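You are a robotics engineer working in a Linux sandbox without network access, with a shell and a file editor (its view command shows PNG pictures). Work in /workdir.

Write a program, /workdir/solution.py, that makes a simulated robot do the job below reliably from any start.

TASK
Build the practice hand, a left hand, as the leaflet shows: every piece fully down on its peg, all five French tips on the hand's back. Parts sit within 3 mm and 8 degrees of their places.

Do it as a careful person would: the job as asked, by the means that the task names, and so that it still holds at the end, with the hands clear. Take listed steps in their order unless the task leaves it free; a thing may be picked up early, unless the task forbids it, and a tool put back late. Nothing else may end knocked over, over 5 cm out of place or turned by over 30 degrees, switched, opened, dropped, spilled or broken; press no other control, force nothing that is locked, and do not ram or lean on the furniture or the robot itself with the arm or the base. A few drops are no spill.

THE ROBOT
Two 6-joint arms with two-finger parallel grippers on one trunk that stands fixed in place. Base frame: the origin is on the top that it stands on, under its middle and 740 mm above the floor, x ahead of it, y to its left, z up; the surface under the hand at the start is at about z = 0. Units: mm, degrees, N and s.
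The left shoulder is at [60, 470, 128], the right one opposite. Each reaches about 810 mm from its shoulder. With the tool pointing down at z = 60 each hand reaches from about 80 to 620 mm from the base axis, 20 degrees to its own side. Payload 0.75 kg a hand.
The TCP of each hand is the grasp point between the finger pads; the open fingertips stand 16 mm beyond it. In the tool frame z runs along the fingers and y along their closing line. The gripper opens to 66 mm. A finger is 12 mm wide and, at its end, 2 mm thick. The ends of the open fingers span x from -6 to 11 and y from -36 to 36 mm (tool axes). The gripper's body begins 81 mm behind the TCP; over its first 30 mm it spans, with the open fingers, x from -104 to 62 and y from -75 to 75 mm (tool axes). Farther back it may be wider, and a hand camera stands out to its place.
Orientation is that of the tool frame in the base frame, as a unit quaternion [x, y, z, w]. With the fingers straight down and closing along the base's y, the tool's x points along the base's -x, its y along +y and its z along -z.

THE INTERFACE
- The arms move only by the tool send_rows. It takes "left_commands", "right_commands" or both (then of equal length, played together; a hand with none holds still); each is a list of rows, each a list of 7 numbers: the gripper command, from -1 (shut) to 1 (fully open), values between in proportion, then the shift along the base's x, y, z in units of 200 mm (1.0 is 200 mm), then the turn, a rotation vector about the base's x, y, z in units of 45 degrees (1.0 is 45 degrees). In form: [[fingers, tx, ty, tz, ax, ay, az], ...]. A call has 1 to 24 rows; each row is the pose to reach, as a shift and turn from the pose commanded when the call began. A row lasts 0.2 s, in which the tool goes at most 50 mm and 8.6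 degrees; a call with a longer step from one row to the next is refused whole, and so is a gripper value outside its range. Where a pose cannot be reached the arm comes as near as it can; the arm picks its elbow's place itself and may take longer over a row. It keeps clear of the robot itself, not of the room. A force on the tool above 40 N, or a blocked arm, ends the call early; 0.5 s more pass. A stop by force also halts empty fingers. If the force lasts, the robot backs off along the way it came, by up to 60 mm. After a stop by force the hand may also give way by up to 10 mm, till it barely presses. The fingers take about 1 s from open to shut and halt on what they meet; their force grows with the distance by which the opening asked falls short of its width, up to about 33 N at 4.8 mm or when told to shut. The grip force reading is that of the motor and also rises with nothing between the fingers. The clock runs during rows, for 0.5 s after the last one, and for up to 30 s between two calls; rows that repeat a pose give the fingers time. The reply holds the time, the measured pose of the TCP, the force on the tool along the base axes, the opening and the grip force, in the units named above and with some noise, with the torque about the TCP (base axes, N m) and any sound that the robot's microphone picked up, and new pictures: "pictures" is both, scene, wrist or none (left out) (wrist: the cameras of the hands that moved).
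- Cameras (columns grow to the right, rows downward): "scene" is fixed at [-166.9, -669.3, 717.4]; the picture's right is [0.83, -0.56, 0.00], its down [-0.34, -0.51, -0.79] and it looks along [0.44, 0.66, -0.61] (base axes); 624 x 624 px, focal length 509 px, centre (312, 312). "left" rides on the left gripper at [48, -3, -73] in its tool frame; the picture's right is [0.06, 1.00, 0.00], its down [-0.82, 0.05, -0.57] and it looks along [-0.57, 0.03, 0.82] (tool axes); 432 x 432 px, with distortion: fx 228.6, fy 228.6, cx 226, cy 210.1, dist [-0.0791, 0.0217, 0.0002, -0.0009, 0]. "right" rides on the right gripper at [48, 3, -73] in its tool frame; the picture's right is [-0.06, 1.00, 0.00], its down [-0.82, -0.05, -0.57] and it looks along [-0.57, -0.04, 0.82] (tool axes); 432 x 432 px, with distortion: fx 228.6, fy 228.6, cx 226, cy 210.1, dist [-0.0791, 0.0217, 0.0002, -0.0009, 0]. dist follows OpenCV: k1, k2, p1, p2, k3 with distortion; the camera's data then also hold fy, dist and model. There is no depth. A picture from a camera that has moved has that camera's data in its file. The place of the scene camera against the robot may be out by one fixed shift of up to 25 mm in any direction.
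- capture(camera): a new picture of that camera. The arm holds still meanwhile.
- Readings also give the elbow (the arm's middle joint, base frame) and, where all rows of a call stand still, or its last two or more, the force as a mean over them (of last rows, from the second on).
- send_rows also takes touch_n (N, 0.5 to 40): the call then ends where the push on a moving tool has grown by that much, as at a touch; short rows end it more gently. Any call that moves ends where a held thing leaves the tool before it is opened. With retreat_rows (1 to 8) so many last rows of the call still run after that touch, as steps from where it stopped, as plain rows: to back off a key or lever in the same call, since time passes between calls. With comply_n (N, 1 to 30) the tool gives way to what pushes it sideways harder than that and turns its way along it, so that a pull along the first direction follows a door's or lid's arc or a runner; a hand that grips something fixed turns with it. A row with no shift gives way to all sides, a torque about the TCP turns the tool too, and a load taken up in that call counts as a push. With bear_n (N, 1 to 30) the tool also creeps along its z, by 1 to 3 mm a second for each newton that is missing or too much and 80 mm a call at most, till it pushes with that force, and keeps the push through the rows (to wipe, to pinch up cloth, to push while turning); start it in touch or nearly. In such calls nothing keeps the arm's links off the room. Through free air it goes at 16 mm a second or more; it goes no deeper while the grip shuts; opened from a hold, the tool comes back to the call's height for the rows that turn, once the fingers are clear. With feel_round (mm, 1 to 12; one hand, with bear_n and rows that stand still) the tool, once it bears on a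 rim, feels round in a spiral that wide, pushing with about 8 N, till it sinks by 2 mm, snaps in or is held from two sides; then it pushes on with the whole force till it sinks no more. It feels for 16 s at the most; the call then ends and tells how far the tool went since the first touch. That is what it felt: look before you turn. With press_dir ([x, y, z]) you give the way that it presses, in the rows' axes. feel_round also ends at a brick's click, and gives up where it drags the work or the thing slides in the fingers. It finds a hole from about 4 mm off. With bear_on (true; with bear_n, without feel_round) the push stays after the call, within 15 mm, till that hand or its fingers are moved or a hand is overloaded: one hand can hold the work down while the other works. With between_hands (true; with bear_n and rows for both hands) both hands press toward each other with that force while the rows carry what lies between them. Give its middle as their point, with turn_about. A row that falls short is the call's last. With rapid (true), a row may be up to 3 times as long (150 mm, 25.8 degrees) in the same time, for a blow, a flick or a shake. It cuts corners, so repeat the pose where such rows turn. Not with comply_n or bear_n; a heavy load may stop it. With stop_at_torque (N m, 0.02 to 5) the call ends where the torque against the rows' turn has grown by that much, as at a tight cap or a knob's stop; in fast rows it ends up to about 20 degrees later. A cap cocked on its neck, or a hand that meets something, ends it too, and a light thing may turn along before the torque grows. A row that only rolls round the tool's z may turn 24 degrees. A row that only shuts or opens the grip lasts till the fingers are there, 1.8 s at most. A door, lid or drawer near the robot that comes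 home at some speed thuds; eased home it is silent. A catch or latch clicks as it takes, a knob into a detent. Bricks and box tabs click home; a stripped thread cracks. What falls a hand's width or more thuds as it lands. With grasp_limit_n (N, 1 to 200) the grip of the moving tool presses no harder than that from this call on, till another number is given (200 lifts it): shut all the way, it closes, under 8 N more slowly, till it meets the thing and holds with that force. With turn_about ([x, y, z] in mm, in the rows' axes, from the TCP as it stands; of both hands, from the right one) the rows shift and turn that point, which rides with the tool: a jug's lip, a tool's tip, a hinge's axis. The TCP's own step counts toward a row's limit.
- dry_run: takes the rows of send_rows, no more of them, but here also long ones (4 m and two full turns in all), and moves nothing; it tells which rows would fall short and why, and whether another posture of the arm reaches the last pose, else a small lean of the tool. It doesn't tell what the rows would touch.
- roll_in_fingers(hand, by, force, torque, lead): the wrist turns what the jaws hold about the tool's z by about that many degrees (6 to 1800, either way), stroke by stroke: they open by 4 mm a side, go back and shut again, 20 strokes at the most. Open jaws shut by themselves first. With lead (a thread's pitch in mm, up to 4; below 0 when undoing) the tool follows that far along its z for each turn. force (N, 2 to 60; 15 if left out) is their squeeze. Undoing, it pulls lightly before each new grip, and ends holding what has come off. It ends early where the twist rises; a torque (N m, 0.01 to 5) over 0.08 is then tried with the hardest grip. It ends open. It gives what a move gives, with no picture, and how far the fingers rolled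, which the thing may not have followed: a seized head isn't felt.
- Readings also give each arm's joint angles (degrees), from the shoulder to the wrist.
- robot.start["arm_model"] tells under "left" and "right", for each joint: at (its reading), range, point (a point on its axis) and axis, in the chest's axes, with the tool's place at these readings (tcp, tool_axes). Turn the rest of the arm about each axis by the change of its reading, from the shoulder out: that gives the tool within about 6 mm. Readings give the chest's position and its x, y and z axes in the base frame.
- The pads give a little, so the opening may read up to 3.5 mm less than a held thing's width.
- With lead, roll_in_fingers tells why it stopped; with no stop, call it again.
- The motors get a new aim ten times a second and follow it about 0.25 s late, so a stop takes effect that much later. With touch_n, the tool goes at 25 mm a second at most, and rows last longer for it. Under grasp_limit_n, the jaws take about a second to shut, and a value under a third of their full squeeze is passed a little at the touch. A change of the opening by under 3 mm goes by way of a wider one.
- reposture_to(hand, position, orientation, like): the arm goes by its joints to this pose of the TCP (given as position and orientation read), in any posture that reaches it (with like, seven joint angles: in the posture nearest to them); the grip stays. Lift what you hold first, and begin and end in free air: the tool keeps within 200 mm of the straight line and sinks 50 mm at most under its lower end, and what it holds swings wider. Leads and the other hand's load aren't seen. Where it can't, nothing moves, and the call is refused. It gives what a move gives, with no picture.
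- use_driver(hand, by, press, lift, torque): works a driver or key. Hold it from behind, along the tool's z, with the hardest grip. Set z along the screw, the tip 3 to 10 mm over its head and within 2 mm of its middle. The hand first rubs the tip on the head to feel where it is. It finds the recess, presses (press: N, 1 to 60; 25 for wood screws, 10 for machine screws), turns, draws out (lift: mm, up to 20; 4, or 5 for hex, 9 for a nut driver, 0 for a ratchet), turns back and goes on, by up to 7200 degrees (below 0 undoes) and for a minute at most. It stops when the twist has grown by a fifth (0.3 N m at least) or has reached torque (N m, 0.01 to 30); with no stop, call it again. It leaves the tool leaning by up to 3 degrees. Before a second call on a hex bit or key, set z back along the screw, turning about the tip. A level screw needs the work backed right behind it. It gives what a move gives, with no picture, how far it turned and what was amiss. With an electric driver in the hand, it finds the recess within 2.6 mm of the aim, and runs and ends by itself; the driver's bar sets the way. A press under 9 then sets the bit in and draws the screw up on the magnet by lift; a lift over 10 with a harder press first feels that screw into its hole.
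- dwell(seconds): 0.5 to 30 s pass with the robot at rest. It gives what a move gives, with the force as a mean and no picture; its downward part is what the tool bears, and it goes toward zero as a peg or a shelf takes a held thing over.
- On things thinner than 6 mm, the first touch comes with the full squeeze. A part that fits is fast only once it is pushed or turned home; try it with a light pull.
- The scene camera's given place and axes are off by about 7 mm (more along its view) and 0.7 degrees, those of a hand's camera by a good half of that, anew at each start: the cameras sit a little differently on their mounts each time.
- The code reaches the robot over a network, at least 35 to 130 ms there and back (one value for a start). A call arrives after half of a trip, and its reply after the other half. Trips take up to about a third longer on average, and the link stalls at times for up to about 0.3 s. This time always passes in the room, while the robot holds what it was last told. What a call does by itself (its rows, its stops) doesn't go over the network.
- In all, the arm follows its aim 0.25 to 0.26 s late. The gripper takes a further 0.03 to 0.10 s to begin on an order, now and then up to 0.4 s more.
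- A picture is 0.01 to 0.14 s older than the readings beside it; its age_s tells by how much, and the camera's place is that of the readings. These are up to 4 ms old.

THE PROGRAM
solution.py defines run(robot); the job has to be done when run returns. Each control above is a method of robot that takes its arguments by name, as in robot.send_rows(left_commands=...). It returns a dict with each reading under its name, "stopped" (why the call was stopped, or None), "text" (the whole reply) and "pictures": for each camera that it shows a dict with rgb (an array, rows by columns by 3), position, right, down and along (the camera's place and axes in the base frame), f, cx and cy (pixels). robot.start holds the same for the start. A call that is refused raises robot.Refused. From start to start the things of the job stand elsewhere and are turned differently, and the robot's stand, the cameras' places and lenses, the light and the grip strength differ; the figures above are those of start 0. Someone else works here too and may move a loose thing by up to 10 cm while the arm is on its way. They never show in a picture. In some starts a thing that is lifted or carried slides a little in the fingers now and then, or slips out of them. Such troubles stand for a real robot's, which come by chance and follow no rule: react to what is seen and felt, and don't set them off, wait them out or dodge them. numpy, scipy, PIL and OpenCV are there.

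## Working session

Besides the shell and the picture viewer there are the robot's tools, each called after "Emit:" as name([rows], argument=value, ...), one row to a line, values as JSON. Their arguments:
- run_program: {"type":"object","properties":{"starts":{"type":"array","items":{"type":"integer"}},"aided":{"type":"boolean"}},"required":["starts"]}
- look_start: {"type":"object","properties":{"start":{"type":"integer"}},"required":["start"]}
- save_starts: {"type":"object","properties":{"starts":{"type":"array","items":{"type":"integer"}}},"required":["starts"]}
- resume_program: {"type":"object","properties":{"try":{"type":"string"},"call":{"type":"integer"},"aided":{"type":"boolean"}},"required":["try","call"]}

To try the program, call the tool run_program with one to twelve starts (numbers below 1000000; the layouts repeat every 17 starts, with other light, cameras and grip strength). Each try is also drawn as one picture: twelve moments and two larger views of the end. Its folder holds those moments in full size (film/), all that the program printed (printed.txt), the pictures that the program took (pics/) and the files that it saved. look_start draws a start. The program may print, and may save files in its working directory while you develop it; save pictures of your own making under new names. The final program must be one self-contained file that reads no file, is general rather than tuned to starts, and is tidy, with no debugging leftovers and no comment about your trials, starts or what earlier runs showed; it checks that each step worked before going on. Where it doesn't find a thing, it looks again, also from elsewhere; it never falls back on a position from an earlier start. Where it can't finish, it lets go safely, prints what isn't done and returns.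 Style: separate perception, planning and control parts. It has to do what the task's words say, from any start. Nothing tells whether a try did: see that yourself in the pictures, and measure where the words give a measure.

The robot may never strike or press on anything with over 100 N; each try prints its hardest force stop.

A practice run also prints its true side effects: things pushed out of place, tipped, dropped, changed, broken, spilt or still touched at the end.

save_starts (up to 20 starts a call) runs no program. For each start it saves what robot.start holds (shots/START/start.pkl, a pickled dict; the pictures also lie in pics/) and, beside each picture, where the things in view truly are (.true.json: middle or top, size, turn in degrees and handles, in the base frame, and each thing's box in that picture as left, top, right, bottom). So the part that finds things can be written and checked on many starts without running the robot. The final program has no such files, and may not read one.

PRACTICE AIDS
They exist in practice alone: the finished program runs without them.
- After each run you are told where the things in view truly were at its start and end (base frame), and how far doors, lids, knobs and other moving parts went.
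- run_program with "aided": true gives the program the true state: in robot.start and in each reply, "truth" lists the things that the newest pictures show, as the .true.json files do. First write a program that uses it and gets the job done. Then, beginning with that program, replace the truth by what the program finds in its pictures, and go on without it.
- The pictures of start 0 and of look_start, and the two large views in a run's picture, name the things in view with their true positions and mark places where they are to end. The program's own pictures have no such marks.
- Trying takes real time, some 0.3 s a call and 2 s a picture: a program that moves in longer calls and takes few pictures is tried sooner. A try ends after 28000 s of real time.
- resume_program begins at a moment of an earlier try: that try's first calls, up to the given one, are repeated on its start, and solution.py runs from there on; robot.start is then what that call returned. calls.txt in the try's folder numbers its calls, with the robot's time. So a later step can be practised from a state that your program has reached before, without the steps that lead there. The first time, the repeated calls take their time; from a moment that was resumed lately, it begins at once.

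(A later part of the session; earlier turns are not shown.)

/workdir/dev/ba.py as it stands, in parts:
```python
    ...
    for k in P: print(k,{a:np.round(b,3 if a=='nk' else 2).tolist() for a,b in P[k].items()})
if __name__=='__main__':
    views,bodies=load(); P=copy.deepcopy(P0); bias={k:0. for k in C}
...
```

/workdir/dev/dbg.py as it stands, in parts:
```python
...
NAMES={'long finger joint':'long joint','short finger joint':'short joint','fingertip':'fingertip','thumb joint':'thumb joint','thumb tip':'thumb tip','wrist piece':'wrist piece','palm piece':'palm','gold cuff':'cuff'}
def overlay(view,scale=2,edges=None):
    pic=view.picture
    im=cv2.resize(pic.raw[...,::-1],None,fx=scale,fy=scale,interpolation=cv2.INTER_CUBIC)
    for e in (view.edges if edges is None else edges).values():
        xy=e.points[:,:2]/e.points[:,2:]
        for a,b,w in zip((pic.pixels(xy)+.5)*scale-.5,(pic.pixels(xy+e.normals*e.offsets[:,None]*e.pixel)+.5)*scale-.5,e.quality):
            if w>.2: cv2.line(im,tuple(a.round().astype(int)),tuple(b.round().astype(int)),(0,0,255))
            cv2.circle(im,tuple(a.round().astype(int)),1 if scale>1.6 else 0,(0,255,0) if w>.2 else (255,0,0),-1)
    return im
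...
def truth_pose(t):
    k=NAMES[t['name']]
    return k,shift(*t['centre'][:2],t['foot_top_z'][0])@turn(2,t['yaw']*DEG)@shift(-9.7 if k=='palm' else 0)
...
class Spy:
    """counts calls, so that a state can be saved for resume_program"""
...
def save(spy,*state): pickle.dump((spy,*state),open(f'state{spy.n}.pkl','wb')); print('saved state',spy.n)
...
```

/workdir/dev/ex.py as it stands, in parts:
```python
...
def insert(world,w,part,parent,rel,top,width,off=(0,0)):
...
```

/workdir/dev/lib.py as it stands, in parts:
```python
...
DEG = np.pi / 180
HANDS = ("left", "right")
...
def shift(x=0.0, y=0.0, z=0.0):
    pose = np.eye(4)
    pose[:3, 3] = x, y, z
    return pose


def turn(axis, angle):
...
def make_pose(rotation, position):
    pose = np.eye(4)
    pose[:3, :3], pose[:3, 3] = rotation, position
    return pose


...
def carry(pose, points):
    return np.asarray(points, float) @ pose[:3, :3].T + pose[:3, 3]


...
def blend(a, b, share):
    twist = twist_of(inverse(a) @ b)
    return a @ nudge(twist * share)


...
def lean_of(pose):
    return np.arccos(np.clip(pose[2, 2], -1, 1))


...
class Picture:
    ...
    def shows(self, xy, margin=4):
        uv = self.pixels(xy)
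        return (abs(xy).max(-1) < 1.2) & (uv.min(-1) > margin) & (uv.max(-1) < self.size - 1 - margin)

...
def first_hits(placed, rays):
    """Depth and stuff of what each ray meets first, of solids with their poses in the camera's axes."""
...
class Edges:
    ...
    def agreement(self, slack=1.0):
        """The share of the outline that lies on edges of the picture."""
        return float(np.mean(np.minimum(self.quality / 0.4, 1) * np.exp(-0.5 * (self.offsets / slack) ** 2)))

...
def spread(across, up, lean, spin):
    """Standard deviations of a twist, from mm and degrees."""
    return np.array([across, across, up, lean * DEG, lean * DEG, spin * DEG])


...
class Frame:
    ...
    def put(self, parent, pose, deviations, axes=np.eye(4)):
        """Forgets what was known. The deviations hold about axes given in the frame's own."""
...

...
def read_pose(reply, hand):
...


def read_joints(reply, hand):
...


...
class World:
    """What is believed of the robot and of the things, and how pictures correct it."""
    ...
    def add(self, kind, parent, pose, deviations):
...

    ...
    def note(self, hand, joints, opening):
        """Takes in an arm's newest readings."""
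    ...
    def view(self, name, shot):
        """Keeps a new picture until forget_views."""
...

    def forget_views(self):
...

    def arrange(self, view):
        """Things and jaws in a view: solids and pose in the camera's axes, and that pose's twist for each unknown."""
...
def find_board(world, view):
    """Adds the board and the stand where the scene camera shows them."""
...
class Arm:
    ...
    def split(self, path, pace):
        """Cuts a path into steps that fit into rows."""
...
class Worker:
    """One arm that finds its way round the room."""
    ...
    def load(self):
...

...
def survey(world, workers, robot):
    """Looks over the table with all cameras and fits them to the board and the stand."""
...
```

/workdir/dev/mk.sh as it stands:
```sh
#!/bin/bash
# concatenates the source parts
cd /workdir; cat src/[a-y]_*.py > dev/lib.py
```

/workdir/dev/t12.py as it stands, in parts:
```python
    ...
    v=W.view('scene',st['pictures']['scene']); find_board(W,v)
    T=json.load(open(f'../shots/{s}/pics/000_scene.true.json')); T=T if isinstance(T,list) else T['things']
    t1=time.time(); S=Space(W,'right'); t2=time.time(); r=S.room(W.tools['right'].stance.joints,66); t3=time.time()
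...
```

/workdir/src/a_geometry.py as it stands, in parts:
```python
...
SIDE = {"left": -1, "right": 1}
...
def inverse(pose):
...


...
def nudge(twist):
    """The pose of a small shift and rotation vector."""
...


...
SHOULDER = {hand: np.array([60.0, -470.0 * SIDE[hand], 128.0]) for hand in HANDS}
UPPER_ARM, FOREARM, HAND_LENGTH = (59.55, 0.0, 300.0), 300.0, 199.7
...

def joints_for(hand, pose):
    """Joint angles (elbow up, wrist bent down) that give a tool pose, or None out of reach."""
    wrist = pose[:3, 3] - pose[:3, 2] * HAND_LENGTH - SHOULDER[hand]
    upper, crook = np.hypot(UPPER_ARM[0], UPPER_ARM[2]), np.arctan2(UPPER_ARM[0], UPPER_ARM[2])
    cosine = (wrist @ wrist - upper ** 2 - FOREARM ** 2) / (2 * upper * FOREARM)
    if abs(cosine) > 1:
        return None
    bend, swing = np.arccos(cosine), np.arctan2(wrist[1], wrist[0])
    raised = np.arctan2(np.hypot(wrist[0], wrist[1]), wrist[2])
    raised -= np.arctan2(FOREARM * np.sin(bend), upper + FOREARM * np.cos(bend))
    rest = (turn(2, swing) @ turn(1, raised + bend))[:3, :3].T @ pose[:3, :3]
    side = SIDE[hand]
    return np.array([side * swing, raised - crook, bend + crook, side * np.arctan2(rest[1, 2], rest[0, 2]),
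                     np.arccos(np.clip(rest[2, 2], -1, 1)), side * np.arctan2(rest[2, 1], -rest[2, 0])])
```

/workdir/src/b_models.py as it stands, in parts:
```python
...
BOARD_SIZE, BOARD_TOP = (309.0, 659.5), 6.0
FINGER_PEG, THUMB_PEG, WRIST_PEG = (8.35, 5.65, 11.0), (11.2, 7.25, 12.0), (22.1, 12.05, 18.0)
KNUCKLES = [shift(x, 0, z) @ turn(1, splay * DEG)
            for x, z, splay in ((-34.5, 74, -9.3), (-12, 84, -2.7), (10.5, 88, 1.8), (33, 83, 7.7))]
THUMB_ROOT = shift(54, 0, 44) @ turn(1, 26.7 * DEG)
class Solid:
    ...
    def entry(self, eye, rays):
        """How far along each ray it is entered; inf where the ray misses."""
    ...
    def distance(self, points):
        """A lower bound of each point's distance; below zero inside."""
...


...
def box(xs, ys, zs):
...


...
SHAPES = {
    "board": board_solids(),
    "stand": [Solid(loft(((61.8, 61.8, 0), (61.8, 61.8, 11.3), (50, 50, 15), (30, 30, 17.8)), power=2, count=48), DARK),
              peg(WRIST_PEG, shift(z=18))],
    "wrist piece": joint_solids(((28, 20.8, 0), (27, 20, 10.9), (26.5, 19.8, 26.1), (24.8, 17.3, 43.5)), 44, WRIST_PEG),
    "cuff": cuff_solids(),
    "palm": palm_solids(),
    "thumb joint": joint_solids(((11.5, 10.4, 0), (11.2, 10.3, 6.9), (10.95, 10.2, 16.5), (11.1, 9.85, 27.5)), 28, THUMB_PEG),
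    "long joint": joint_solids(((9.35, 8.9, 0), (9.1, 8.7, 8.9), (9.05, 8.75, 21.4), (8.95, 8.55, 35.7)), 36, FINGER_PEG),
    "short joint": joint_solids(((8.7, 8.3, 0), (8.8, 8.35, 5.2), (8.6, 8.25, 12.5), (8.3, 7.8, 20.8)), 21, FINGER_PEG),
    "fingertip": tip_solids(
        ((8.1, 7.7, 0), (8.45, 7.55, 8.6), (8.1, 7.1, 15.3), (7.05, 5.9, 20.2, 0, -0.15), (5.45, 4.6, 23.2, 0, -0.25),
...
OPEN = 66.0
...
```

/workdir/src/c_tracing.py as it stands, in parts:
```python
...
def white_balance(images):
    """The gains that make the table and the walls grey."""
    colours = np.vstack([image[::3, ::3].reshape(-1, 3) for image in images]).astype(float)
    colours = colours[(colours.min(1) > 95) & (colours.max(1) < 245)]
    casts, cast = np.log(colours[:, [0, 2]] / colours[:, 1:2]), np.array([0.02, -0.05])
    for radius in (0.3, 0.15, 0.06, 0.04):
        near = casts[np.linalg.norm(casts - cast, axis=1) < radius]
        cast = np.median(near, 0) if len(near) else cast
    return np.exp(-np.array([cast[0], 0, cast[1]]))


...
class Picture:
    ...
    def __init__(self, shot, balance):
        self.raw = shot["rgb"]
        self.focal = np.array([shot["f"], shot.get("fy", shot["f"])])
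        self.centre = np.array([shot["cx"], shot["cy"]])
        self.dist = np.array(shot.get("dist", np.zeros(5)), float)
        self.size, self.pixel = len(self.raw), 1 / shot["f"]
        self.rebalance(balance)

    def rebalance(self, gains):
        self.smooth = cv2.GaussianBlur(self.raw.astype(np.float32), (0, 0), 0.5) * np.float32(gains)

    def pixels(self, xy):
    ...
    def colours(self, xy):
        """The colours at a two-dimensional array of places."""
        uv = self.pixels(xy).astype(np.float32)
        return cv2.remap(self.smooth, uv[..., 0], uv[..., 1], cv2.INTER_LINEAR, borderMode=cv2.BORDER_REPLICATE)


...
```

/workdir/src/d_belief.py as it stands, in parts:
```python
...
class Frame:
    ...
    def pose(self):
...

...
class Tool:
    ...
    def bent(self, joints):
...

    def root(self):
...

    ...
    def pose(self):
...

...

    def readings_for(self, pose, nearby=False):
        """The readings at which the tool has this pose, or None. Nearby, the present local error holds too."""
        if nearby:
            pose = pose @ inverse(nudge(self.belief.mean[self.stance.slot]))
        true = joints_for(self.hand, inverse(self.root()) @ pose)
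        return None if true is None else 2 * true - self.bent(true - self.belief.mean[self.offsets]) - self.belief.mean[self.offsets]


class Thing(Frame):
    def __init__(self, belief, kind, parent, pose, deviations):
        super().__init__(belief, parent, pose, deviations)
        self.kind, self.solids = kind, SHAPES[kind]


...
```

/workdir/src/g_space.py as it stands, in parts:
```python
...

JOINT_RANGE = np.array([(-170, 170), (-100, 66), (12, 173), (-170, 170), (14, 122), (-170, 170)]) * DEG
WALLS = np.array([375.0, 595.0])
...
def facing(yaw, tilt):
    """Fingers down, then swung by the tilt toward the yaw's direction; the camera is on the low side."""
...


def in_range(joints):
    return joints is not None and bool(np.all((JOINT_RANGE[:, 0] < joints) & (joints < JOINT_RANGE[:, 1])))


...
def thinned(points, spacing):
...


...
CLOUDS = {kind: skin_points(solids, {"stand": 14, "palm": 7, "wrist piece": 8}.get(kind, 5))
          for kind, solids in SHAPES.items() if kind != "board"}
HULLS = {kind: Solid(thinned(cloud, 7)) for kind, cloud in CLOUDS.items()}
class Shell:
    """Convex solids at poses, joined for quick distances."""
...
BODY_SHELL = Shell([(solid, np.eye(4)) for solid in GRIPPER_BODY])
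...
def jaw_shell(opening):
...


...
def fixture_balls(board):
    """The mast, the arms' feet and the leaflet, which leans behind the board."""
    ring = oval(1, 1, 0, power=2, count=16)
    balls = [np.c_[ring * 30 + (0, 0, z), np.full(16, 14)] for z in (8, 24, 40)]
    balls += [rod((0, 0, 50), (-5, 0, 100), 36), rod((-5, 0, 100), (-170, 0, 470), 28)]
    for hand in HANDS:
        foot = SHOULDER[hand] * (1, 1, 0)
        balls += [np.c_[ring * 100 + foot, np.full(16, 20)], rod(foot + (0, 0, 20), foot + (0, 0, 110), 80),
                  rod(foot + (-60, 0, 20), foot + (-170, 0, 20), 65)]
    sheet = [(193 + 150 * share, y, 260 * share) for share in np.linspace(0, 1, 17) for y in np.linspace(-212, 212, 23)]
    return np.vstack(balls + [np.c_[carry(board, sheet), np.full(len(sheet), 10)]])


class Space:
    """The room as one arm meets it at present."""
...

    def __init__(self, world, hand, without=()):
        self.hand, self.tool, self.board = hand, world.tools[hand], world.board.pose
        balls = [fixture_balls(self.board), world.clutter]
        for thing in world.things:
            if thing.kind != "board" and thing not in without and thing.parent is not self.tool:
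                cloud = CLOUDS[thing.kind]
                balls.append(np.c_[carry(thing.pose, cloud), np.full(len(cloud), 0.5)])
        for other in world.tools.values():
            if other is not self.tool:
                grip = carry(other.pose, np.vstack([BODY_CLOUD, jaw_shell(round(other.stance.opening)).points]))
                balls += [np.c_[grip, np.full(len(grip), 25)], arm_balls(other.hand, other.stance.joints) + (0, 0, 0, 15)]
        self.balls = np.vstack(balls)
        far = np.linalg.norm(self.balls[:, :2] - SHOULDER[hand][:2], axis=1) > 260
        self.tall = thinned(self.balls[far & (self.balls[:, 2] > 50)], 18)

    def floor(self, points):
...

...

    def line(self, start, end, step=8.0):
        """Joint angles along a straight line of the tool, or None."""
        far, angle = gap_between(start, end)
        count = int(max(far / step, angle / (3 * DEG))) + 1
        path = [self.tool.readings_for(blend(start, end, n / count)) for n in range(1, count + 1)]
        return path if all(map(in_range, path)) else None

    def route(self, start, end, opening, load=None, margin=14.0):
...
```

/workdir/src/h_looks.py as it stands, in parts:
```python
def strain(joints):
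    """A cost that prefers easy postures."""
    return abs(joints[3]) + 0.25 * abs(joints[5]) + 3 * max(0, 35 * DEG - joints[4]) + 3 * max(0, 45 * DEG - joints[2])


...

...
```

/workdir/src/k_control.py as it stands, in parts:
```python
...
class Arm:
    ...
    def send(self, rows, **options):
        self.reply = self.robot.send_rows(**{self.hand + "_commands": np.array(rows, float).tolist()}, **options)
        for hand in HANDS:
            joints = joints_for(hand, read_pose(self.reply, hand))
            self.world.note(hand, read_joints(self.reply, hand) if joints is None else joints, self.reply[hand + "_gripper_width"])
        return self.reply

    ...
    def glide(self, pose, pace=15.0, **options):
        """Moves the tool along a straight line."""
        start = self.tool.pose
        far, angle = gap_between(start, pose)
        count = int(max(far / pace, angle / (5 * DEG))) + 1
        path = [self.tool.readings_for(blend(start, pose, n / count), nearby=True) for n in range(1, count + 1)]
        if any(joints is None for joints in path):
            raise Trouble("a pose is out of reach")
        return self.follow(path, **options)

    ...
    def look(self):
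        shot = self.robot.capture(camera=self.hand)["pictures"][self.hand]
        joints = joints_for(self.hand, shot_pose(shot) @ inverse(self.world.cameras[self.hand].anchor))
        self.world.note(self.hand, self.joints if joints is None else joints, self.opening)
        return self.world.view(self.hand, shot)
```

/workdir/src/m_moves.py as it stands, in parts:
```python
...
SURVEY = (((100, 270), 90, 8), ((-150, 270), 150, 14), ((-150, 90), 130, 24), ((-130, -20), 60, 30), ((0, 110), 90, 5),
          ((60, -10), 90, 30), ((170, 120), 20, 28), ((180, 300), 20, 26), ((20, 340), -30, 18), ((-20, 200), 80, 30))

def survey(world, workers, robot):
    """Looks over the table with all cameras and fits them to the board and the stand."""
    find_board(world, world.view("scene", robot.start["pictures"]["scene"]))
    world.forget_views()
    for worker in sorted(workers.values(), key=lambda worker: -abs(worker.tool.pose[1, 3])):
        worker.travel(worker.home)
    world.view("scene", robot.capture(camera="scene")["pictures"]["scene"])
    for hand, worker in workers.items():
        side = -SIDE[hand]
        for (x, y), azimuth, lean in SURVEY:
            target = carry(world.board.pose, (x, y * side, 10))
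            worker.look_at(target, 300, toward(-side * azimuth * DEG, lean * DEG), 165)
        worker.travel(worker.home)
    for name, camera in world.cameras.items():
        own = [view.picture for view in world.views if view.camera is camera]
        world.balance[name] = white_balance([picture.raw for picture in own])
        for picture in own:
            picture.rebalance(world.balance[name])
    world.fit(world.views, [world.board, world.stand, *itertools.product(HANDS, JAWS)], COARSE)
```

View /workdir/pics/a.png

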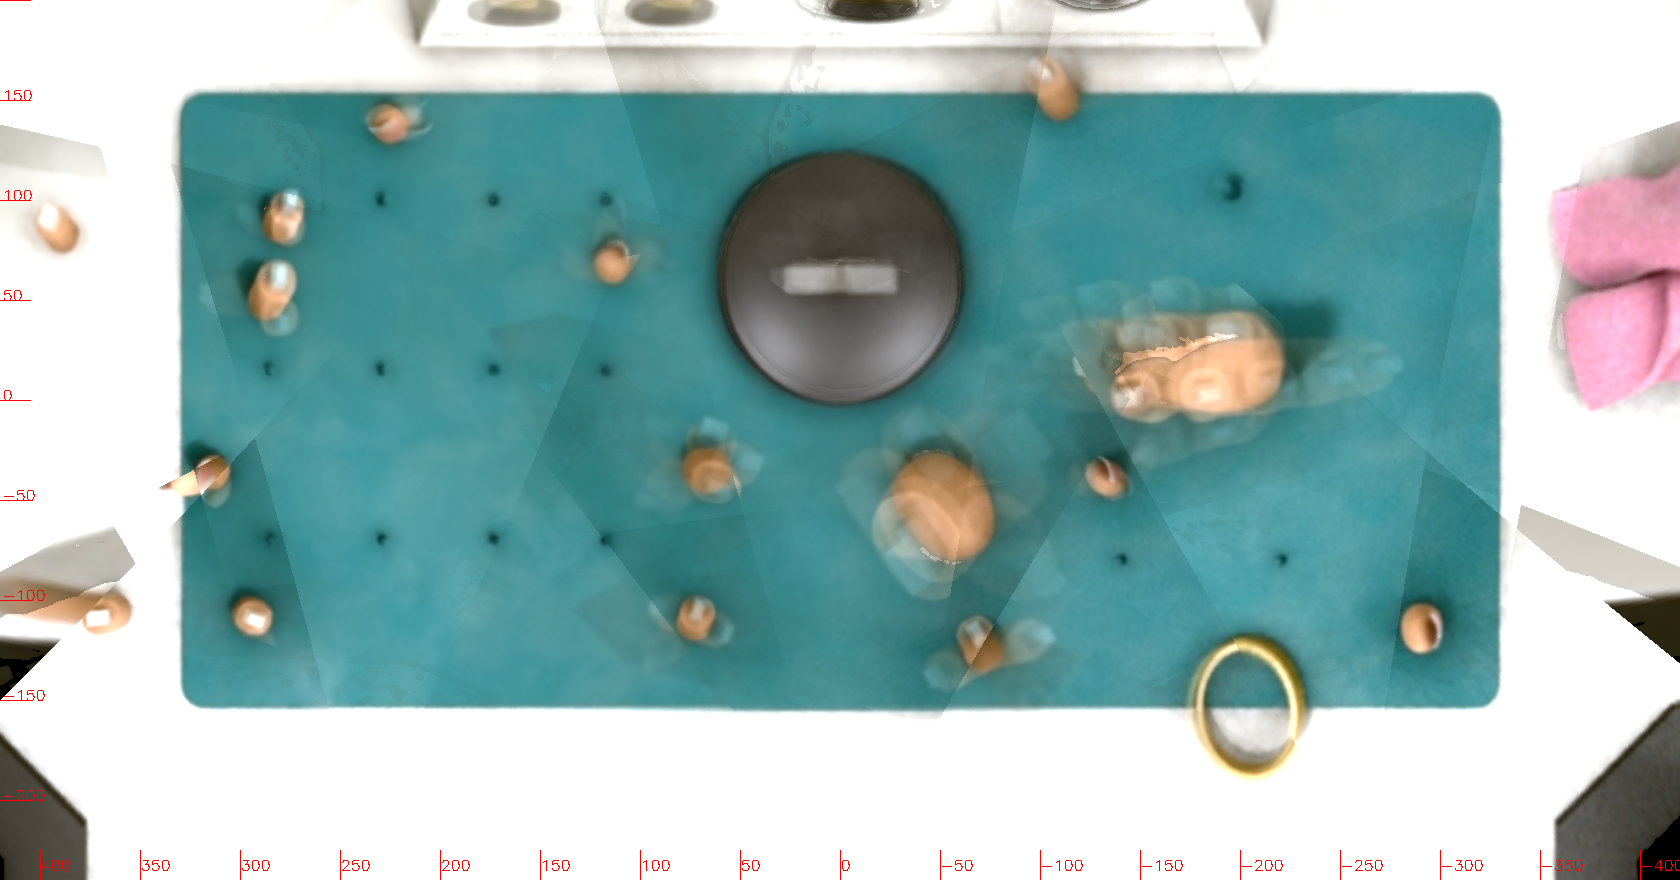

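```bash
cd /workdir && python - <<'EOF'
import re
p='src/a_geometry.py'; s=open(p).read()
i=s.index('def joints_for(hand, pose):')
s=s[:i]+'''def joints_for(hand, poses):
    """Joint angles (elbow up, wrist bent down) that give one or many tool poses; nan out of reach."""
    x, y, z = np.moveaxis(poses[..., :3, 3] - poses[..., :3, 2] * HAND_LENGTH - SHOULDER[hand], -1, 0)
    upper, crook = np.hypot(UPPER_ARM[0], UPPER_ARM[2]), np.arctan2(UPPER_ARM[0], UPPER_ARM[2])
    cosine = (x * x + y * y + z * z - upper ** 2 - FOREARM ** 2) / (2 * upper * FOREARM)
    bend, swing = np.arccos(np.where(abs(cosine) > 1, np.nan, cosine)), np.arctan2(y, x)
    raised = np.arctan2(np.hypot(x, y), z) - np.arctan2(FOREARM * np.sin(bend), upper + FOREARM * np.cos(bend))
    cs, ss, cp, sp = np.cos(swing), np.sin(swing), np.cos(raised + bend), np.sin(raised + bend)
    rest = np.einsum("ij...,...jk->ik...", [[cs * cp, ss * cp, -sp], [-ss, cs, 0 * cs], [cs * sp, ss * sp, cp]],
                     poses[..., :3, :3])
    side = SIDE[hand]
    return np.stack([side * swing, raised - crook, bend + crook, side * np.arctan2(rest[1, 2], rest[0, 2]),
                     np.arccos(np.clip(rest[2, 2], -1, 1)), side * np.arctan2(rest[2, 1], -rest[2, 0])], -1)
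'''
open(p,'w').write(s)

p='src/d_belief.py'; s=open(p).read()
old=s[s.index('    def readings_for(self'):s.index('class Thing(Frame)')]
s=s.replace(old,'''    def rough_readings(self, poses):
        """The readings for many poses at once, leaving out how the links give."""
        return joints_for(self.hand, inverse(self.root()) @ poses) - self.belief.mean[self.offsets]

    def readings_for(self, pose, nearby=False):
        """The readings at which the tool has this pose. Nearby, the present local error holds too."""
        rough = self.rough_readings(pose @ inverse(nudge(self.belief.mean[self.stance.slot])) if nearby else pose)
        return 2 * rough + self.belief.mean[self.offsets] - self.bent(rough)


''')
open(p,'w').write(s)

p='src/g_space.py'; s=open(p).read()
s=s.replace('''    return joints is not None and bool(np.all((JOINT_RANGE[:, 0] < joints) & (joints < JOINT_RANGE[:, 1])))''',
'''    return np.all((JOINT_RANGE[:, 0] < joints) & (joints < JOINT_RANGE[:, 1]), -1)''')
s=s.replace('(12, 173)','(20, 173)')
open(p,'w').write(s)
EOF
python - <<'EOF'
import pickle
s=pickle.load(open('/workdir/shots/0/start.pkl','rb'))
for j in s['arm_model']['right']['joints'] if isinstance(s['arm_model']['right'],dict) and 'joints' in s['arm_model']['right'] else [s['arm_model']['right']]: print(j)
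EOF
cat > dev/t17.py <<'EOF'
from dbg import *
log=pickle.load(open('../runs/005_start6/log.pkl','rb'))
print(type(log),len(log))
EOF
cat dev/t11.py dev/t13.py; cat runs/007_start4/solution.py runs/008_start4/solution.py
```

```text
{'at': [0.05, -3.72, 0.0, 99.29, -0.13, 85.51, -0.34], 'range': [[-175.0, 175.0], [-104.0, 70.0], [0.0, 0.0], [2.0, 178.0], [-175.0, 175.0], [-105.0, 126.0], [-175.0, 175.0]], 'point': [[60.0, -470.0, -48.0], [60.0, -470.0, 0.0], [60.0, -470.0, 0.0], [100.0, -470.0, 303.3], [299.0, -469.8, 283.8], [398.5, -469.7, 274.1], [396.6, -470.0, 169.4]], 'axis': [[0.0, 0.0, 1.0], [-0.0008, 1.0, 0.0], [0.0, 0.0, 0.0], [-0.0008, 1.0, 0.0], [0.9953, 0.0008, -0.0971], [-0.001, 1.0, -0.0023], [-0.0189, -0.0023, -0.9998]], 'slides': [False, False, False, False, False, False, False], 'tcp': [394.9, -470.2, 74.4], 'tool_axes': [[-0.9998, -0.0062, 0.0181], [-0.0062, 1.0, -0.0022], [-0.0181, -0.0023, -0.9998]]}
from dbg import *
import json
ims=[]
for s in (1,4,7,12):
    st=pickle.load(open(f'../shots/{s}/start.pkl','rb')); p=st['pictures']['scene']; pic=Picture(p,np.ones(3)); C=inverse(shot_pose(p))
    im=cv2.convertScaleAbs(cv2.resize(p['rgb'][...,::-1],None,fx=1.3,fy=1.3),alpha=1.4)
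    for z in (0,50,100,200,300,400):
        for x in (-150,-100,-50,0):
            X=carry(C,[[x,0,z]]); u=pic.pixels(X[:,:2]/X[:,2:])[0]*1.3; cv2.circle(im,tuple(u.astype(int)),2,(0,255,255),-1)
    ims.append(im[:700]); print(s,p['position'],st['left_position'],st['right_position'])
cv2.imwrite('/tmp/a.png',tile(ims,2))
from dbg import *
ims=[]
for s in (0,1,2,3,7,8,11,12):
    st=pickle.load(open(f'../shots/{s}/start.pkl','rb')); W=World(st)
    v=W.view('scene',st['pictures']['scene']); find_board(W,v)
    X,Y=np.meshgrid(np.arange(-450,650,2.5),np.arange(800,-800,-2.5)); P=carry(inverse(v.pose)@W.board.pose,np.dstack([X,Y,0*X]))
    im=np.clip(v.picture.colours(P[...,:2]/P[...,2:])[...,::-1]*v.picture.shows(P[...,:2]/P[...,2:])[...,None]*1.3,0,255).astype(np.uint8).copy()
    for x in range(-400,650,100):
        for y in range(-700,800,100): cv2.circle(im,(int((x+450)/2.5),int((800-y)/2.5)),2 if x and y else 3,(0,0,255),-1)
    cv2.putText(im,f'{s} {W.board.pose[:2,3].round()}',(5,20),0,.6,(0,255,255),2); ims.append(im)
cv2.imwrite('/tmp/a.png',tile(ims,4))
import sys; sys.path.insert(0,'/workdir/dev')
from dbg import *
def run(robot):
    robot=Spy(robot); t0=time.process_time()
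    world=World(robot.start); workers={h:Worker(robot,world,h) for h in HANDS}
    survey(world,workers,robot)
    print('cpu',time.process_time()-t0,len(world.views),tw(world.board.pose),tw(world.stand.local))
    print([round(np.mean([e.agreement() for e in v.edges.values()]),2) for v in world.views])
    save(robot,world,workers)
import sys; sys.path.insert(0,'/workdir/dev')
from ex import *
def run(robot):
    robot,world,workers=restore(robot,'/workdir/runs/007_start4/state45.pkl')
    import json
    T=json.load(open('/workdir/shots/4/pics/000_scene.true.json')); T=T if isinstance(T,list) else T['things']
    T.append(dict(name='thumb tip',centre=[202,-301,24],yaw=6,foot_top_z=[6,42]))
    off=world.board.pose[:3,3]-[315,-10,0]
    for t in T:
        k,P=truth_pose(t); world.add(k,None,shift(*off)@P,spread(3,0,0,2))
    world.fit(world.views,world.things[2:],MEDIUM[1:]); world.forget_views()
    print(np.array([t.pose[:2,3]-truth_pose(u)[1][:2,3] for t,u in zip(world.things[2:],T)]).round(1).T)
    R,L=workers['right'],workers['left']
    part=world.things[2]; seat=lambda: world.stand.pose@shift(z=12)
    try:
        o=options(world,R,part,seat(),16,(25,),62)[0]; flip(part,o[3]); G=grasp(16,o[2]*DEG,o[1]*DEG)
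        pick(world,R,part,G,62)
        L.look_at(seat()[:3,3]+[0,0,40],170,toward(-80*DEG,55*DEG)); world.forget_views()
        goal=hover(world,R,part,seat,24,[L])
        save(robot,world,workers)
        for i in range(6):
            R.arm.glide(goal(-3)(),pace=4,touch_n=6+4*i); rd(R,'touch'); report(part,seat,'pred')
            part.loosen(spread(.5,.5,1,1)); see(world,[R,L],keep=i in(0,5)); report(part,seat,'seen')
            if not R.arm.reply['stopped']: break
        print(R.arm.reply['text'][-300:])
    finally: dump()
```

```bash
cd /workdir && python - <<'EOF'
p='src/b_models.py'; s=open(p).read()
s=s.replace('''FINGER_PEG, THUMB_PEG''','''STUDS = [(x, y, 8, 3) for x in (100, 15.5, -69) for y in (118, 174, 230, 286)]
STUDS += [(-80, -141, 9, 4), (-80, -221, 9, 4), (106, -196, 12, 7), (28, -150, 12, 7)]
FINGER_PEG, THUMB_PEG''',1)
open(p,'w').write(s)
p='src/g_space.py'; s=open(p).read()
s=s.replace('''    """The mast, the arms' feet and the leaflet, which leans behind the board."""''','''    """The mast, the arms' feet, the board's studs and the leaflet, which leans behind the board."""''')
s=s.replace('''    return np.vstack(balls + [np.c_[carry(board, sheet), np.full(len(sheet), 10)]])''','''    on_board = np.vstack([np.c_[sheet, np.full(len(sheet), 10)], STUDS])
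    return np.vstack(balls + [np.c_[carry(board, on_board[:, :3]), on_board[:, 3]]])''')
s=s.replace('''        path = [self.tool.readings_for(blend(start, end, n / count)) for n in range(1, count + 1)]
        return path if all(map(in_range, path)) else None
''','@@')
i=s.index('    def line(self'); j=s.index('@@')+3
s=s[:i]+s[j:]
s=s.replace('''thing.kind != "board" and thing not in without''','''thing.kind != "board" and thing not in without''')
open(p,'w').write(s)
p='src/h_looks.py'; s=open(p).read()
s=s.replace('''    return abs(joints[3]) + 0.25 * abs(joints[5]) + 3 * max(0, 35 * DEG - joints[4]) + 3 * max(0, 45 * DEG - joints[2])''',
'''    _, _, elbow, roll, wrist, spin = np.moveaxis(joints, -1, 0)
    near_limits = np.maximum(0, [35 * DEG - wrist, wrist - 112 * DEG, 45 * DEG - elbow, elbow - 162 * DEG, abs(spin) - 155 * DEG])
    return abs(roll) + 0.2 * abs(spin) + 3 * near_limits.sum(0)''')
open(p,'w').write(s)
EOF
cat > src/i_grasps.py <<'EOF'
# ================================================================================ planning: grasps

PAD = np.array([3.6, 0, 16.8])
BACK = 38.0
GRIP_HEIGHT = {"wrist piece": 24, "cuff": 6, "palm": 48, "thumb joint": 14, "long joint": 18, "short joint": 11.5,
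               "fingertip": 11, "thumb tip": 12.5}
EITHER_WAY = ("wrist piece", "cuff", "thumb joint", "long joint", "short joint")


class Grasp:
    """A pose of the tool in a piece's frame, with the jaws' edges centred on the piece at some place of it."""

    def __init__(self, kind, place, spin, tilt, cost, span=45):
        pose = place @ facing(spin, tilt) @ shift(*-PAD) @ shift(z=2.5 * (abs(tilt) > 70 * DEG))
        faces = []
        for side in (-1, 1):
            eyes = carry(pose, [PAD + (x, side * span, z) for x in (-4, 0, 4) for z in (0, -2.5)])
            way = -side * pose[None, :3, 1]
            faces.append(side * (span - min(solid.entry(eye, way)[0] for eye in eyes for solid in SHAPES[kind])))
        self.pose, self.width, self.cost = pose @ shift(y=np.mean(faces)), faces[1] - faces[0], cost
        cloud = np.c_[CLOUDS[kind], np.zeros(len(CLOUDS[kind]))]
        widths = {min(OPEN, round(self.width + extra)) for extra in (22, 14, 8) if self.width < OPEN - 7}
        self.openings = [width for width in sorted(widths, reverse=True)
                         if min(jaw_shell(width).distance(self.pose, cloud), BODY_SHELL.distance(self.pose, cloud) - 3) > 1.5]
        self.load = Shell([(HULLS[kind], inverse(self.pose))])


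def tilt_cost(tilt):
    return 0.4 * ((tilt - 12 * DEG) / (30 * DEG)) ** 2


@functools.lru_cache(None)
def standing_grasps(kind):
    spins = (0, 180) if kind in ("wrist piece", "cuff", "palm") else (0, 15, 30, 60, 90, 120, 150, 165, 180)
    return [Grasp(kind, shift(z=GRIP_HEIGHT[kind]), spin * DEG, tilt, tilt_cost(tilt) + 1.2 * abs(np.sin(spin * DEG)))
            for spin in {way * spin % 360 for spin in spins for way in (-1, 1)}
            for tilt in np.array([-35, -20, -5, 8, 20, 32, 45]) * DEG]


def lying_grasps(kind, pose):
    """Grasps with level jaws: from the piece's top end, to stand it up, and from above, to carry it elsewhere."""
    places = [(shift(z=GRIP_HEIGHT[kind]), 45)]
    if kind == "palm":
        places = [(seat @ shift(z=6), 9) for seat in KNUCKLES[1:]]
    grasps = []
    for place, span in places:
        up = (pose @ place)[2, :3]
        spin, rise = np.arctan2(-up[1], -up[0]), np.arcsin(up[2])
        for tilt, cost in ((36, 0.3), (44, 0), (52, 0.1), (60, 0.4), (75, 0.3), (90, 0), (105, 0.3)):
            grasps += [Grasp(kind, place, spin, tilt * DEG - rise, cost, span),
                       Grasp(kind, place, spin + np.pi, rise - tilt * DEG, cost, span)]
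    return grasps


def stands(pose):
    return lean_of(pose) < 30 * DEG


def grasps_for(kind, pose):
    return [grasp for grasp in (standing_grasps(kind) if stands(pose) else lying_grasps(kind, pose)) if grasp.openings]


class Station:
    """A pose at which a piece is taken up or put down, with the way straight up from it."""

    def __init__(self, pose, rise=25.0, seat=False):
        self.pose, self.seat = pose, seat
        self.above = pose @ shift(z=rise) if seat else shift(z=rise) @ pose
        self.known = {}

    def strains(self, space, grasps):
        """How hard the arm finds each grasp here; inf where it cannot reach."""
        poses = np.array([grasp.pose for grasp in grasps])
        joints = space.tool.rough_readings(np.array([self.pose @ poses, self.pose @ poses @ shift(z=-BACK), self.above @ poses]))
        good = in_range(joints).all(0) & (np.ptp(joints, axis=0).max(-1) < 60 * DEG)
        return np.where(good, strain(joints).max(0), np.inf)

    def opening(self, space, grasp):
        """The widest opening of the jaws that leaves room here, and how much; or None."""
        if (space.hand, grasp) not in self.known:
            self.known[space.hand, grasp] = None
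            at, back, above = (space.tool.readings_for(pose) for pose in (
                self.pose @ grasp.pose, self.pose @ grasp.pose @ shift(z=-BACK), self.above @ grasp.pose))
            rooms = {opening: min(space.room(joints, opening) for joints in (at, (at + back) / 2, back)) for opening in grasp.openings}
            opening = max(rooms, key=lambda width: min(rooms[width], (width - grasp.width) / 2))
            if rooms[opening] > 1.5 and min(space.room(above, grasp.width, grasp.load), space.room((at + above) / 2, grasp.width)) > 1:
                self.known[space.hand, grasp] = opening, min(rooms[opening], (opening - grasp.width) / 2)
        return self.known[space.hand, grasp]


class Transfer:
    """One arm takes a piece from one station to another."""

    def __init__(self, hand, grasp, start, end, openings, cost):
        self.hand, self.grasp, self.start, self.end, self.openings, self.cost = hand, grasp, start, end, openings, cost


class Planner:
    """Finds the next transfer that brings a loose piece nearer to its seat."""

    def __init__(self, world, piece, seat, rise):
        self.world, self.kind, self.start = world, piece.kind, Station(piece.pose)
        self.spaces = {hand: Space(world, hand, [piece], parked=True) for hand in HANDS}
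        turns = (0, np.pi) if piece.kind in EITHER_WAY else (0,)
        self.seats = [Station(seat @ turn(2, angle), rise, seat=True) for angle in turns]
        self.upright = grasps_for(piece.kind, np.eye(4))

    def transfer(self, start, ends, grasps, hands=HANDS):
        """The best transfer from a station to one of some others, or None."""
        options = []
        for hand in hands:
            first = start.strains(self.spaces[hand], grasps) + [grasp.cost for grasp in grasps]
            for end in ends if np.isfinite(first).any() else ():
                costs = first + end.strains(self.spaces[hand], grasps)
                options += [(costs[n], hand, grasps[n], end) for n in np.flatnonzero(np.isfinite(costs))]
        best = None
        for cost, hand, grasp, end in sorted(options, key=lambda option: option[0]):
            if best and cost > best.cost:
                break
            taking = start.opening(self.spaces[hand], grasp)
            leaving = taking and end.opening(self.spaces[hand], grasp)
            if leaving:
                cost += sum(0.3 * max(0, 6 - room) for _, room in (taking, leaving))
                if not best or cost < best.cost:
                    best = Transfer(hand, grasp, start, end, (taking[0], leaving[0]), cost)
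        return best

    def spots(self):
        """Free, flat places: between the arms and in front of each."""
        space, radius = self.spaces["right"], np.abs(CLOUDS[self.kind][:, :2]).max()
        foot = np.abs(CLOUDS[self.kind][CLOUDS[self.kind][:, 2] < 2, :2]).max()
        grid = box(np.arange(-250, 140, 10), np.arange(-320, 321, 10), (0,))
        edge = abs((abs(grid[:, :2]) - np.array(BOARD_SIZE) / 2).max(1))
        studs = cdist(grid[:, :2], np.array(STUDS)[:, :2]).min(1)
        grid = carry(space.board, grid[(edge > foot + 12) & (studs > foot + 14)])
        balls = thinned(space.balls[(space.balls[:, 2] < 120) & (space.balls[:, 2] + space.balls[:, 3] > 14)], 8)
        room = (cdist(grid[:, :2], balls[:, :2]) - balls[:, 3]).min(1) - radius
        grid[:, 2] = space.floor(grid)
        for ideal in ((210, 0), (260, 190), (260, -190), (170, 80), (170, -80)):
            score = np.linalg.norm(grid[:, :2] - ideal, axis=1) - 2.5 * np.minimum(room, 55) + 1000 * (room < 16)
            yield grid[score.argmin()]

    def stopovers(self, pose):
        """For each free spot, the stations that are this pose turned about the vertical."""
        cloud = CLOUDS[self.kind] @ pose[:3, :3].T
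        centred = make_pose(pose[:3, :3], -np.r_[cloud[:, :2].mean(0), cloud[:, 2].min()])
        return [[Station(shift(*spot) @ turn(2, yaw) @ centred) for yaw in np.arange(0, 360, 20) * DEG] for spot in self.spots()]

    def by_way_of(self, start, grasps, spots):
        """The first of the best two transfers that end on the seat."""
        best = (np.inf, None)
        for stations in spots:
            firsts = [(self.rough(start, station, grasps) + min(self.rough(station, seat, self.upright) for seat in self.seats), station)
                      for station in stations]
            for bound, station in sorted(firsts, key=lambda entry: entry[0])[:6]:
                first = bound < best[0] - 0.3 and self.transfer(start, [station], grasps)
                second = first and self.transfer(station, self.seats, self.upright)
                if second and first.cost + second.cost < best[0]:
                    best = first.cost + second.cost, first
        return best

    def rough(self, start, end, grasps):
        """The cost of a transfer if nothing were in the way."""
        costs = [grasp.cost for grasp in grasps]
        return min((start.strains(space, grasps) + end.strains(space, grasps) + costs).min() for space in self.spaces.values())

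    def plan(self):
        grasps = grasps_for(self.kind, self.start.pose)
        direct = grasps and self.transfer(self.start, self.seats, grasps)
        if not grasps or direct and direct.cost < 5:
            return direct or None
        upright = self.stopovers(np.eye(4))
        cost, first = self.by_way_of(self.start, grasps, upright)
        if direct and direct.cost < cost + 1.5:
            return direct
        if first and cost < 10:
            return first
        level = self.stopovers(np.eye(4) if stands(self.start.pose) else self.start.pose)
        ends = [station for stations in level for station in stations
                if min(self.rough(station, stations_up[n], grasps) for stations_up in upright[:1] for n in range(0, 18, 2)) < 2]
        return self.transfer(self.start, ends, grasps) or first
EOF
python - <<'EOF'
p='/workdir/src/g_space.py'; s=open(p).read()
s=s.replace('''    def __init__(self, world, hand, without=()):''','''    def __init__(self, world, hand, without=(), parked=False):
        """Parked: the other arm will have gone out of the way."""''')
s=s.replace("if other is not self.tool:","if other is not self.tool and not parked:")
open(p,'w').write(s)
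EOF
./dev/mk.sh; cat > dev/t18.py <<'EOF'
from dbg import *
import json,sys
def layout(s):
    st=pickle.load(open(f'../shots/{s}/start.pkl','rb')); W=World(st)
    v=W.view('scene',st['pictures']['scene']); find_board(W,v); W.forget_views()
    T=json.load(open(f'../shots/{s}/pics/000_scene.true.json'))['things']
    for t in T:
        if t['name'] not in NAMES: continue
        k,P=truth_pose(t)
        if t['centre'][2]<15 and k!='cuff':
            c=carry(inverse(W.board.pose),t['centre']); out=np.argmax(abs(c[:2])-np.array(BOARD_SIZE)/2); a=out*90*DEG+(c[out]<0)*np.pi
            P=shift(*t['centre'])@turn(2,a)@turn(1,np.pi/2)@turn(2,np.pi/2)@shift(-9.7 if k=='palm' else 0,0,-t['size'][2]/2)
            P[2,3]-=carry(P,CLOUDS[k])[:,2].min()
        elif k=='cuff': P[2,3]=6
        W.add(k,None,P,spread(1,0,0,1))
    if not any(t.kind=='thumb tip' for t in W.things): W.add('thumb tip',None,W.board.pose@shift(-110,-290,6),spread(1,0,0,1))
    return W
def seats(W):
    S=[('wrist piece',0,shift(z=18)),('cuff',0,shift(z=17.8)),('palm',1,shift(z=44)),('thumb joint',3,THUMB_ROOT)]+[('long joint',3,k) for k in KNUCKLES]
    return S+[('short joint',5+n,shift(z=36)) for n in range(4)]+[('thumb tip',4,shift(z=28))]+[('fingertip',9+n,shift(z=21)) for n in range(4)]
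if __name__=='__main__':
  for s in map(int,sys.argv[1:]):
    W=layout(s); built=[W.stand]; t0=time.time(); line=[]
    for kind,par,rel in seats(W):
        c=[t for t in W.things if t.kind==kind and t.parent is None]
        if not c: built.append(W.add(kind,built[par],rel,spread(1,0,0,1))); continue
        piece=c[0]; txt=kind[:7]+('' if stands(piece.pose) else '(ly)')+':'
        for i in range(4):
            p=Planner(W,piece,built[par].pose@rel,{'cuff':85,'wrist piece':45,'palm':45}.get(kind,38)).plan()
            if not p: txt+='NONE%s'%piece.pose[:2,3].round(); break
            txt+=f'{p.hand[0]}{p.cost:.1f}>'
            if p.end.seat: break
            piece.put(None,p.end.pose,spread(1,0,0,1))
        line.append(txt); piece.put(built[par],rel,spread(1,0,0,1)); built.append(piece)
    print(s,round(time.time()-t0),' '.join(line))
EOF
cd dev; export OMP_NUM_THREADS=1; python t18.py 4 0 3
```

```text
4 3 wrist p:r0.4> cuff:r1.2> palm:r1.2> thumb j:r0.7> long jo:l1.4> long jo:r4.2> long jo:r1.1> long jo:l2.2> short j:l0.9> short j:l1.4> short j:r1.3> short j:l3.3> thumb t:r1.1> fingert:l1.1>l0.9> fingert:l2.0> fingert:r3.2> fingert:l3.7>
0 5 wrist p:r0.5> cuff:r0.7> palm(ly):NONE[ 388. -300.] thumb j:r1.0> long jo:l0.4> long jo:l1.7> long jo:l1.2> long jo(ly):l3.3>r0.3> short j:l0.5> short j:l1.3> short j:l1.1> short j:l1.4> thumb t:r0.9> fingert:l0.6> fingert:l0.5> fingert:l1.3> fingert:r1.0>
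3 5 wrist p:r0.4> cuff:NONE[ 155. -314.] palm:r0.8> thumb j:r1.7> long jo:l0.4> long jo:l1.2> long jo:l1.0> long jo:l1.3> short j:l0.8> short j:r0.8> short j(ly):l3.5> short j:r0.4> thumb t:r1.0> fingert:l0.4> fingert(ly):l2.3>l0.4> fingert(ly):l2.7>l1.1> fingert:r1.3>
```

```bash
cd /workdir/dev; export OMP_NUM_THREADS=1; (python t18.py 1 2 5 6 7 8 9 > /tmp/o1 &  python t18.py 10 11 12 13 14 15 16 > /tmp/o2; wait); cat /tmp/o1 /tmp/o2 | python -c "
import sys,re
for l in sys.stdin:
    items=re.findall(r'[a-z ]+(?:\(ly\))?:(?:NONE\[.*?\]|[lr0-9.>]+(?:NONE\[.*?\])?)',l)
    print(l.split()[:2],[i.strip() for i in items if 'NONE' in i or 'ly' in i or i.count('>')>1 or max(map(float,re.findall(r'[lr](\d+\.\d)',i)))>3.5])"
```

```text
['1', '2'] ['short j(ly):l3.1>']
['2', '2'] ['fingert:l0.6>l0.6>', 'fingert:l3.9>', 'fingert:r4.2>']
['5', '11'] ['long jo(ly):l1.6>l0.9>l0.9>l0.9>']
['6', '1'] []
['7', '4'] ['short j(ly):NONE[142. 333.]', 'fingert(ly):l2.1>r0.8>']
['8', '8'] ['fingert(ly):l0.9>l0.0>l0.0>l0.0>', 'fingert(ly):l2.3>r1.1>']
['9', '3'] ['long jo(ly):l3.2>', 'short j:l3.3>l0.8>']
['10', '7'] ['long jo(ly):l1.5>l0.8>l0.8>l0.8>', 'fingert:l0.1>r0.3>']
['11', '3'] ['long jo(ly):l2.3>r0.3>']
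['12', '1'] []
['13', '5'] ['thumb j(ly):l3.1>r0.6>', 'fingert:l1.7>r1.1>', 'fingert:l0.6>r0.4>']
['14', '7'] ['cuff:NONE[ 106. -297.]', 'short j(ly):l3.1>', 'short j(ly):NONE[  46. -108.]', 'fingert(ly):NONE[155. 320.]', 'fingert:NONE[363. -19.]', 'fingert:l3.6>']
['15', '1'] []
['16', '1'] []
```

```bash
cd /workdir && cat > solution.py <<'EOF'
import sys; sys.path.insert(0,'/workdir/dev')
from dbg import *
def run(robot):
    robot=Spy(robot); t0=time.process_time()
    world=World(robot.start); workers={h:Worker(robot,world,h) for h in HANDS}
    survey(world,workers,robot)
    print(len(world.views),min(round(np.mean([e.agreement() for e in v.edges.values()]),2) for v in world.views))
    save(robot,world,workers)
EOF
python - <<'EOF'
p='/workdir/src/k_control.py'; s=open(p).read()
s=s.replace('''            joints = joints_for(hand, read_pose(self.reply, hand))
            self.world.note(hand, read_joints(self.reply, hand) if joints is None else joints, self.reply[hand + "_gripper_width"])''','''            joints, coarse = joints_for(hand, read_pose(self.reply, hand)), read_joints(self.reply, hand)
            self.world.note(hand, joints if np.allclose(joints, coarse, atol=DEG) else coarse, self.reply[hand + "_gripper_width"])''')
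s=s.replace('''self.joints if joints is None else joints, self.opening)''','''joints if np.allclose(joints, self.joints, atol=DEG) else self.joints, self.opening)''')
s=s.replace('''        if any(joints is None for joints in path):''','''        if np.isnan(path).any():''')
open(p,'w').write(s)
EOF
./dev/mk.sh; cat > dev/t19.py <<'EOF'
from dbg import *
import sys,glob
spy,world,workers=pickle.load(open(glob.glob(sys.argv[1])[0],'rb'))
xs,ys=np.arange(600,-150,-20.),np.arange(600,-600,-20.)
P=np.stack([*np.meshgrid(xs,ys,indexing='ij'),np.full((len(xs),len(ys)),12.)],-1).reshape(-1,3)
n=np.zeros(len(P),int)
for v in world.views[1:]:
    c=carry(inverse(v.pose),P); xy=c[:,:2]/np.maximum(c[:,2:],1); sc,_=world.arrange(v)
    d,st=first_hits([(s,p) for k,(ss,p) in sc.items() if isinstance(k,tuple) for s in ss],np.c_[xy,np.ones(len(xy))])
    n+=v.picture.shows(xy)&(d>c[:,2])&(np.linalg.norm(c,axis=1)<450)
for x,r in zip(xs,n.reshape(len(xs),-1)): print('%4d'%x,''.join(str(min(v,9)) if v else '.' for v in r))
print(world.board.pose[:3,3])
EOF
cd dev; python t19.py '../runs/007_start4/state45.pkl'
```

```text
 600 ...111122234444544434453334665664544334544433444444221111111
 580 ...11222223345554444454344666665454445554444344444322221111.
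 560 ....2222222344554455567566888864565577766444444554322222211.
 540 ...12222222334454555577798888875777798875544445555322222221.
 520 ..112222222334455555777778889886777798886644456554222222221.
 500 .11112222223344555667787779999777777888866555566543222222211
 480 11111222222233454667778778999978998888886676666544322222111.
 460 .111111222223345566777778899998899998997777655544432211111..
 440 ...111111111334444567777889999998899987776655554442111111...
 420 ....1111122222334456666689999999999999766665555332211111....
 400 .....1111222233444456667788899999999997666665443321111111111
 380 .....1111222233444456566888999999999898866554443321111111111
 360 111111111122223444466788999999999999988775554433321111111111
 340 111111111122223344466668899999999999867677654433321111111111
 320 111111111112223344556668999999999998865677664433221111111111
 300 111111111111222344456555899999999988764556655432111111111111
 280 111111111111222234455556689999999988755555533422111111111111
 260 111111111111111334455556788999999877766544443221111111111111
 240 ..111111111..12334555565667678999988776444443222...111111111
 220 ...111111....1223344445775566799886567754444322211...1111111
 200 .....111....111122444467765567766656777554443111111.....11..
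 180 ...........11111112335677765556555456775422221111111........
 160 ..........1111111122234777666444555577543322211111111.......
 140 .........111111111223355666545554366665533221111111111......
 120 ........111111111112344565555455555556544332111111111111....
 100 .......111111111111444445555545545555444443211111111111.....
  80 ......1111111111112344444555544445555444333211111111111.....
  60 ......1111111111113333344455543245554433333311111111111.....
  40 ......111111111.11333333345544224455333333321.111111111.....
  20 .......11111111..1333333333333221333333333321..1111111......
   0 .......1111111...1233333333211221113333333311...111111......
 -20 .......1111111....122222222..1211..222222211....111111......
 -40 .......111111.....12222222.....1...122222211.....11111......
 -60 ........1111......11222221..........11222111......1111......
 -80 ........1111......11222111..........11122111......111.......
-100 ..........1........1.11111..........1111..1.................
-120 ............................................................
-140 ............................................................
[311.82928401  -9.64970319   0.        ]
```

```bash
cd /workdir && python - <<'EOF'
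p='/workdir/src/m_moves.py'; s=open(p).read()
s=s.replace('''((20, 340), -30, 18), ((-20, 200), 80, 30))''','''((40, 400), -30, 14), ((-70, 400), 60, 6),
          ((-20, 200), 80, 30))''')
s=s.replace('''        world.balance[name] = white_balance([picture.raw for picture in own])
        for picture in own:
            picture.rebalance(world.balance[name])
''','''        world.balance[name][:] = white_balance([picture.image for picture in own])
''')
open(p,'w').write(s)
p='/workdir/src/c_tracing.py'; s=open(p).read()
s=s.replace('''        self.raw = shot["rgb"]
''','''        self.image, self.balance = cv2.GaussianBlur(np.ascontiguousarray(shot["rgb"]), (0, 0), 0.5), balance
''')
s=s.replace('''len(self.raw), 1 / shot["f"]
        self.rebalance(balance)

    def rebalance(self, gains):
        self.smooth = cv2.GaussianBlur(self.raw.astype(np.float32), (0, 0), 0.5) * np.float32(gains)
''','''len(self.image), 1 / shot["f"]
''')
s=s.replace('''cv2.remap(self.smooth, uv[..., 0], uv[..., 1], cv2.INTER_LINEAR, borderMode=cv2.BORDER_REPLICATE)''','''cv2.remap(self.image, uv[..., 0], uv[..., 1], cv2.INTER_LINEAR, borderMode=cv2.BORDER_REPLICATE) * self.balance''')
s=s.replace('''    return np.exp(-np.array([cast[0], 0, cast[1]]))''','''    return np.exp(-np.float32([cast[0], 0, cast[1]]))''')
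open(p,'w').write(s)
p='/workdir/dev/dbg.py'; s=open(p).read()
s=s.replace('pic.raw[','pic.image[')
s='\n'.join(l for l in s.split('\n') if '_pic_' not in l)
open(p,'w').write(s)
EOF
./dev/mk.sh; rm -f dev/ba.pkl dev/jawdata.pkl; df -h . | tail -1
```

```text
/dev/vda        252G  1.8G   80G   3% /
```

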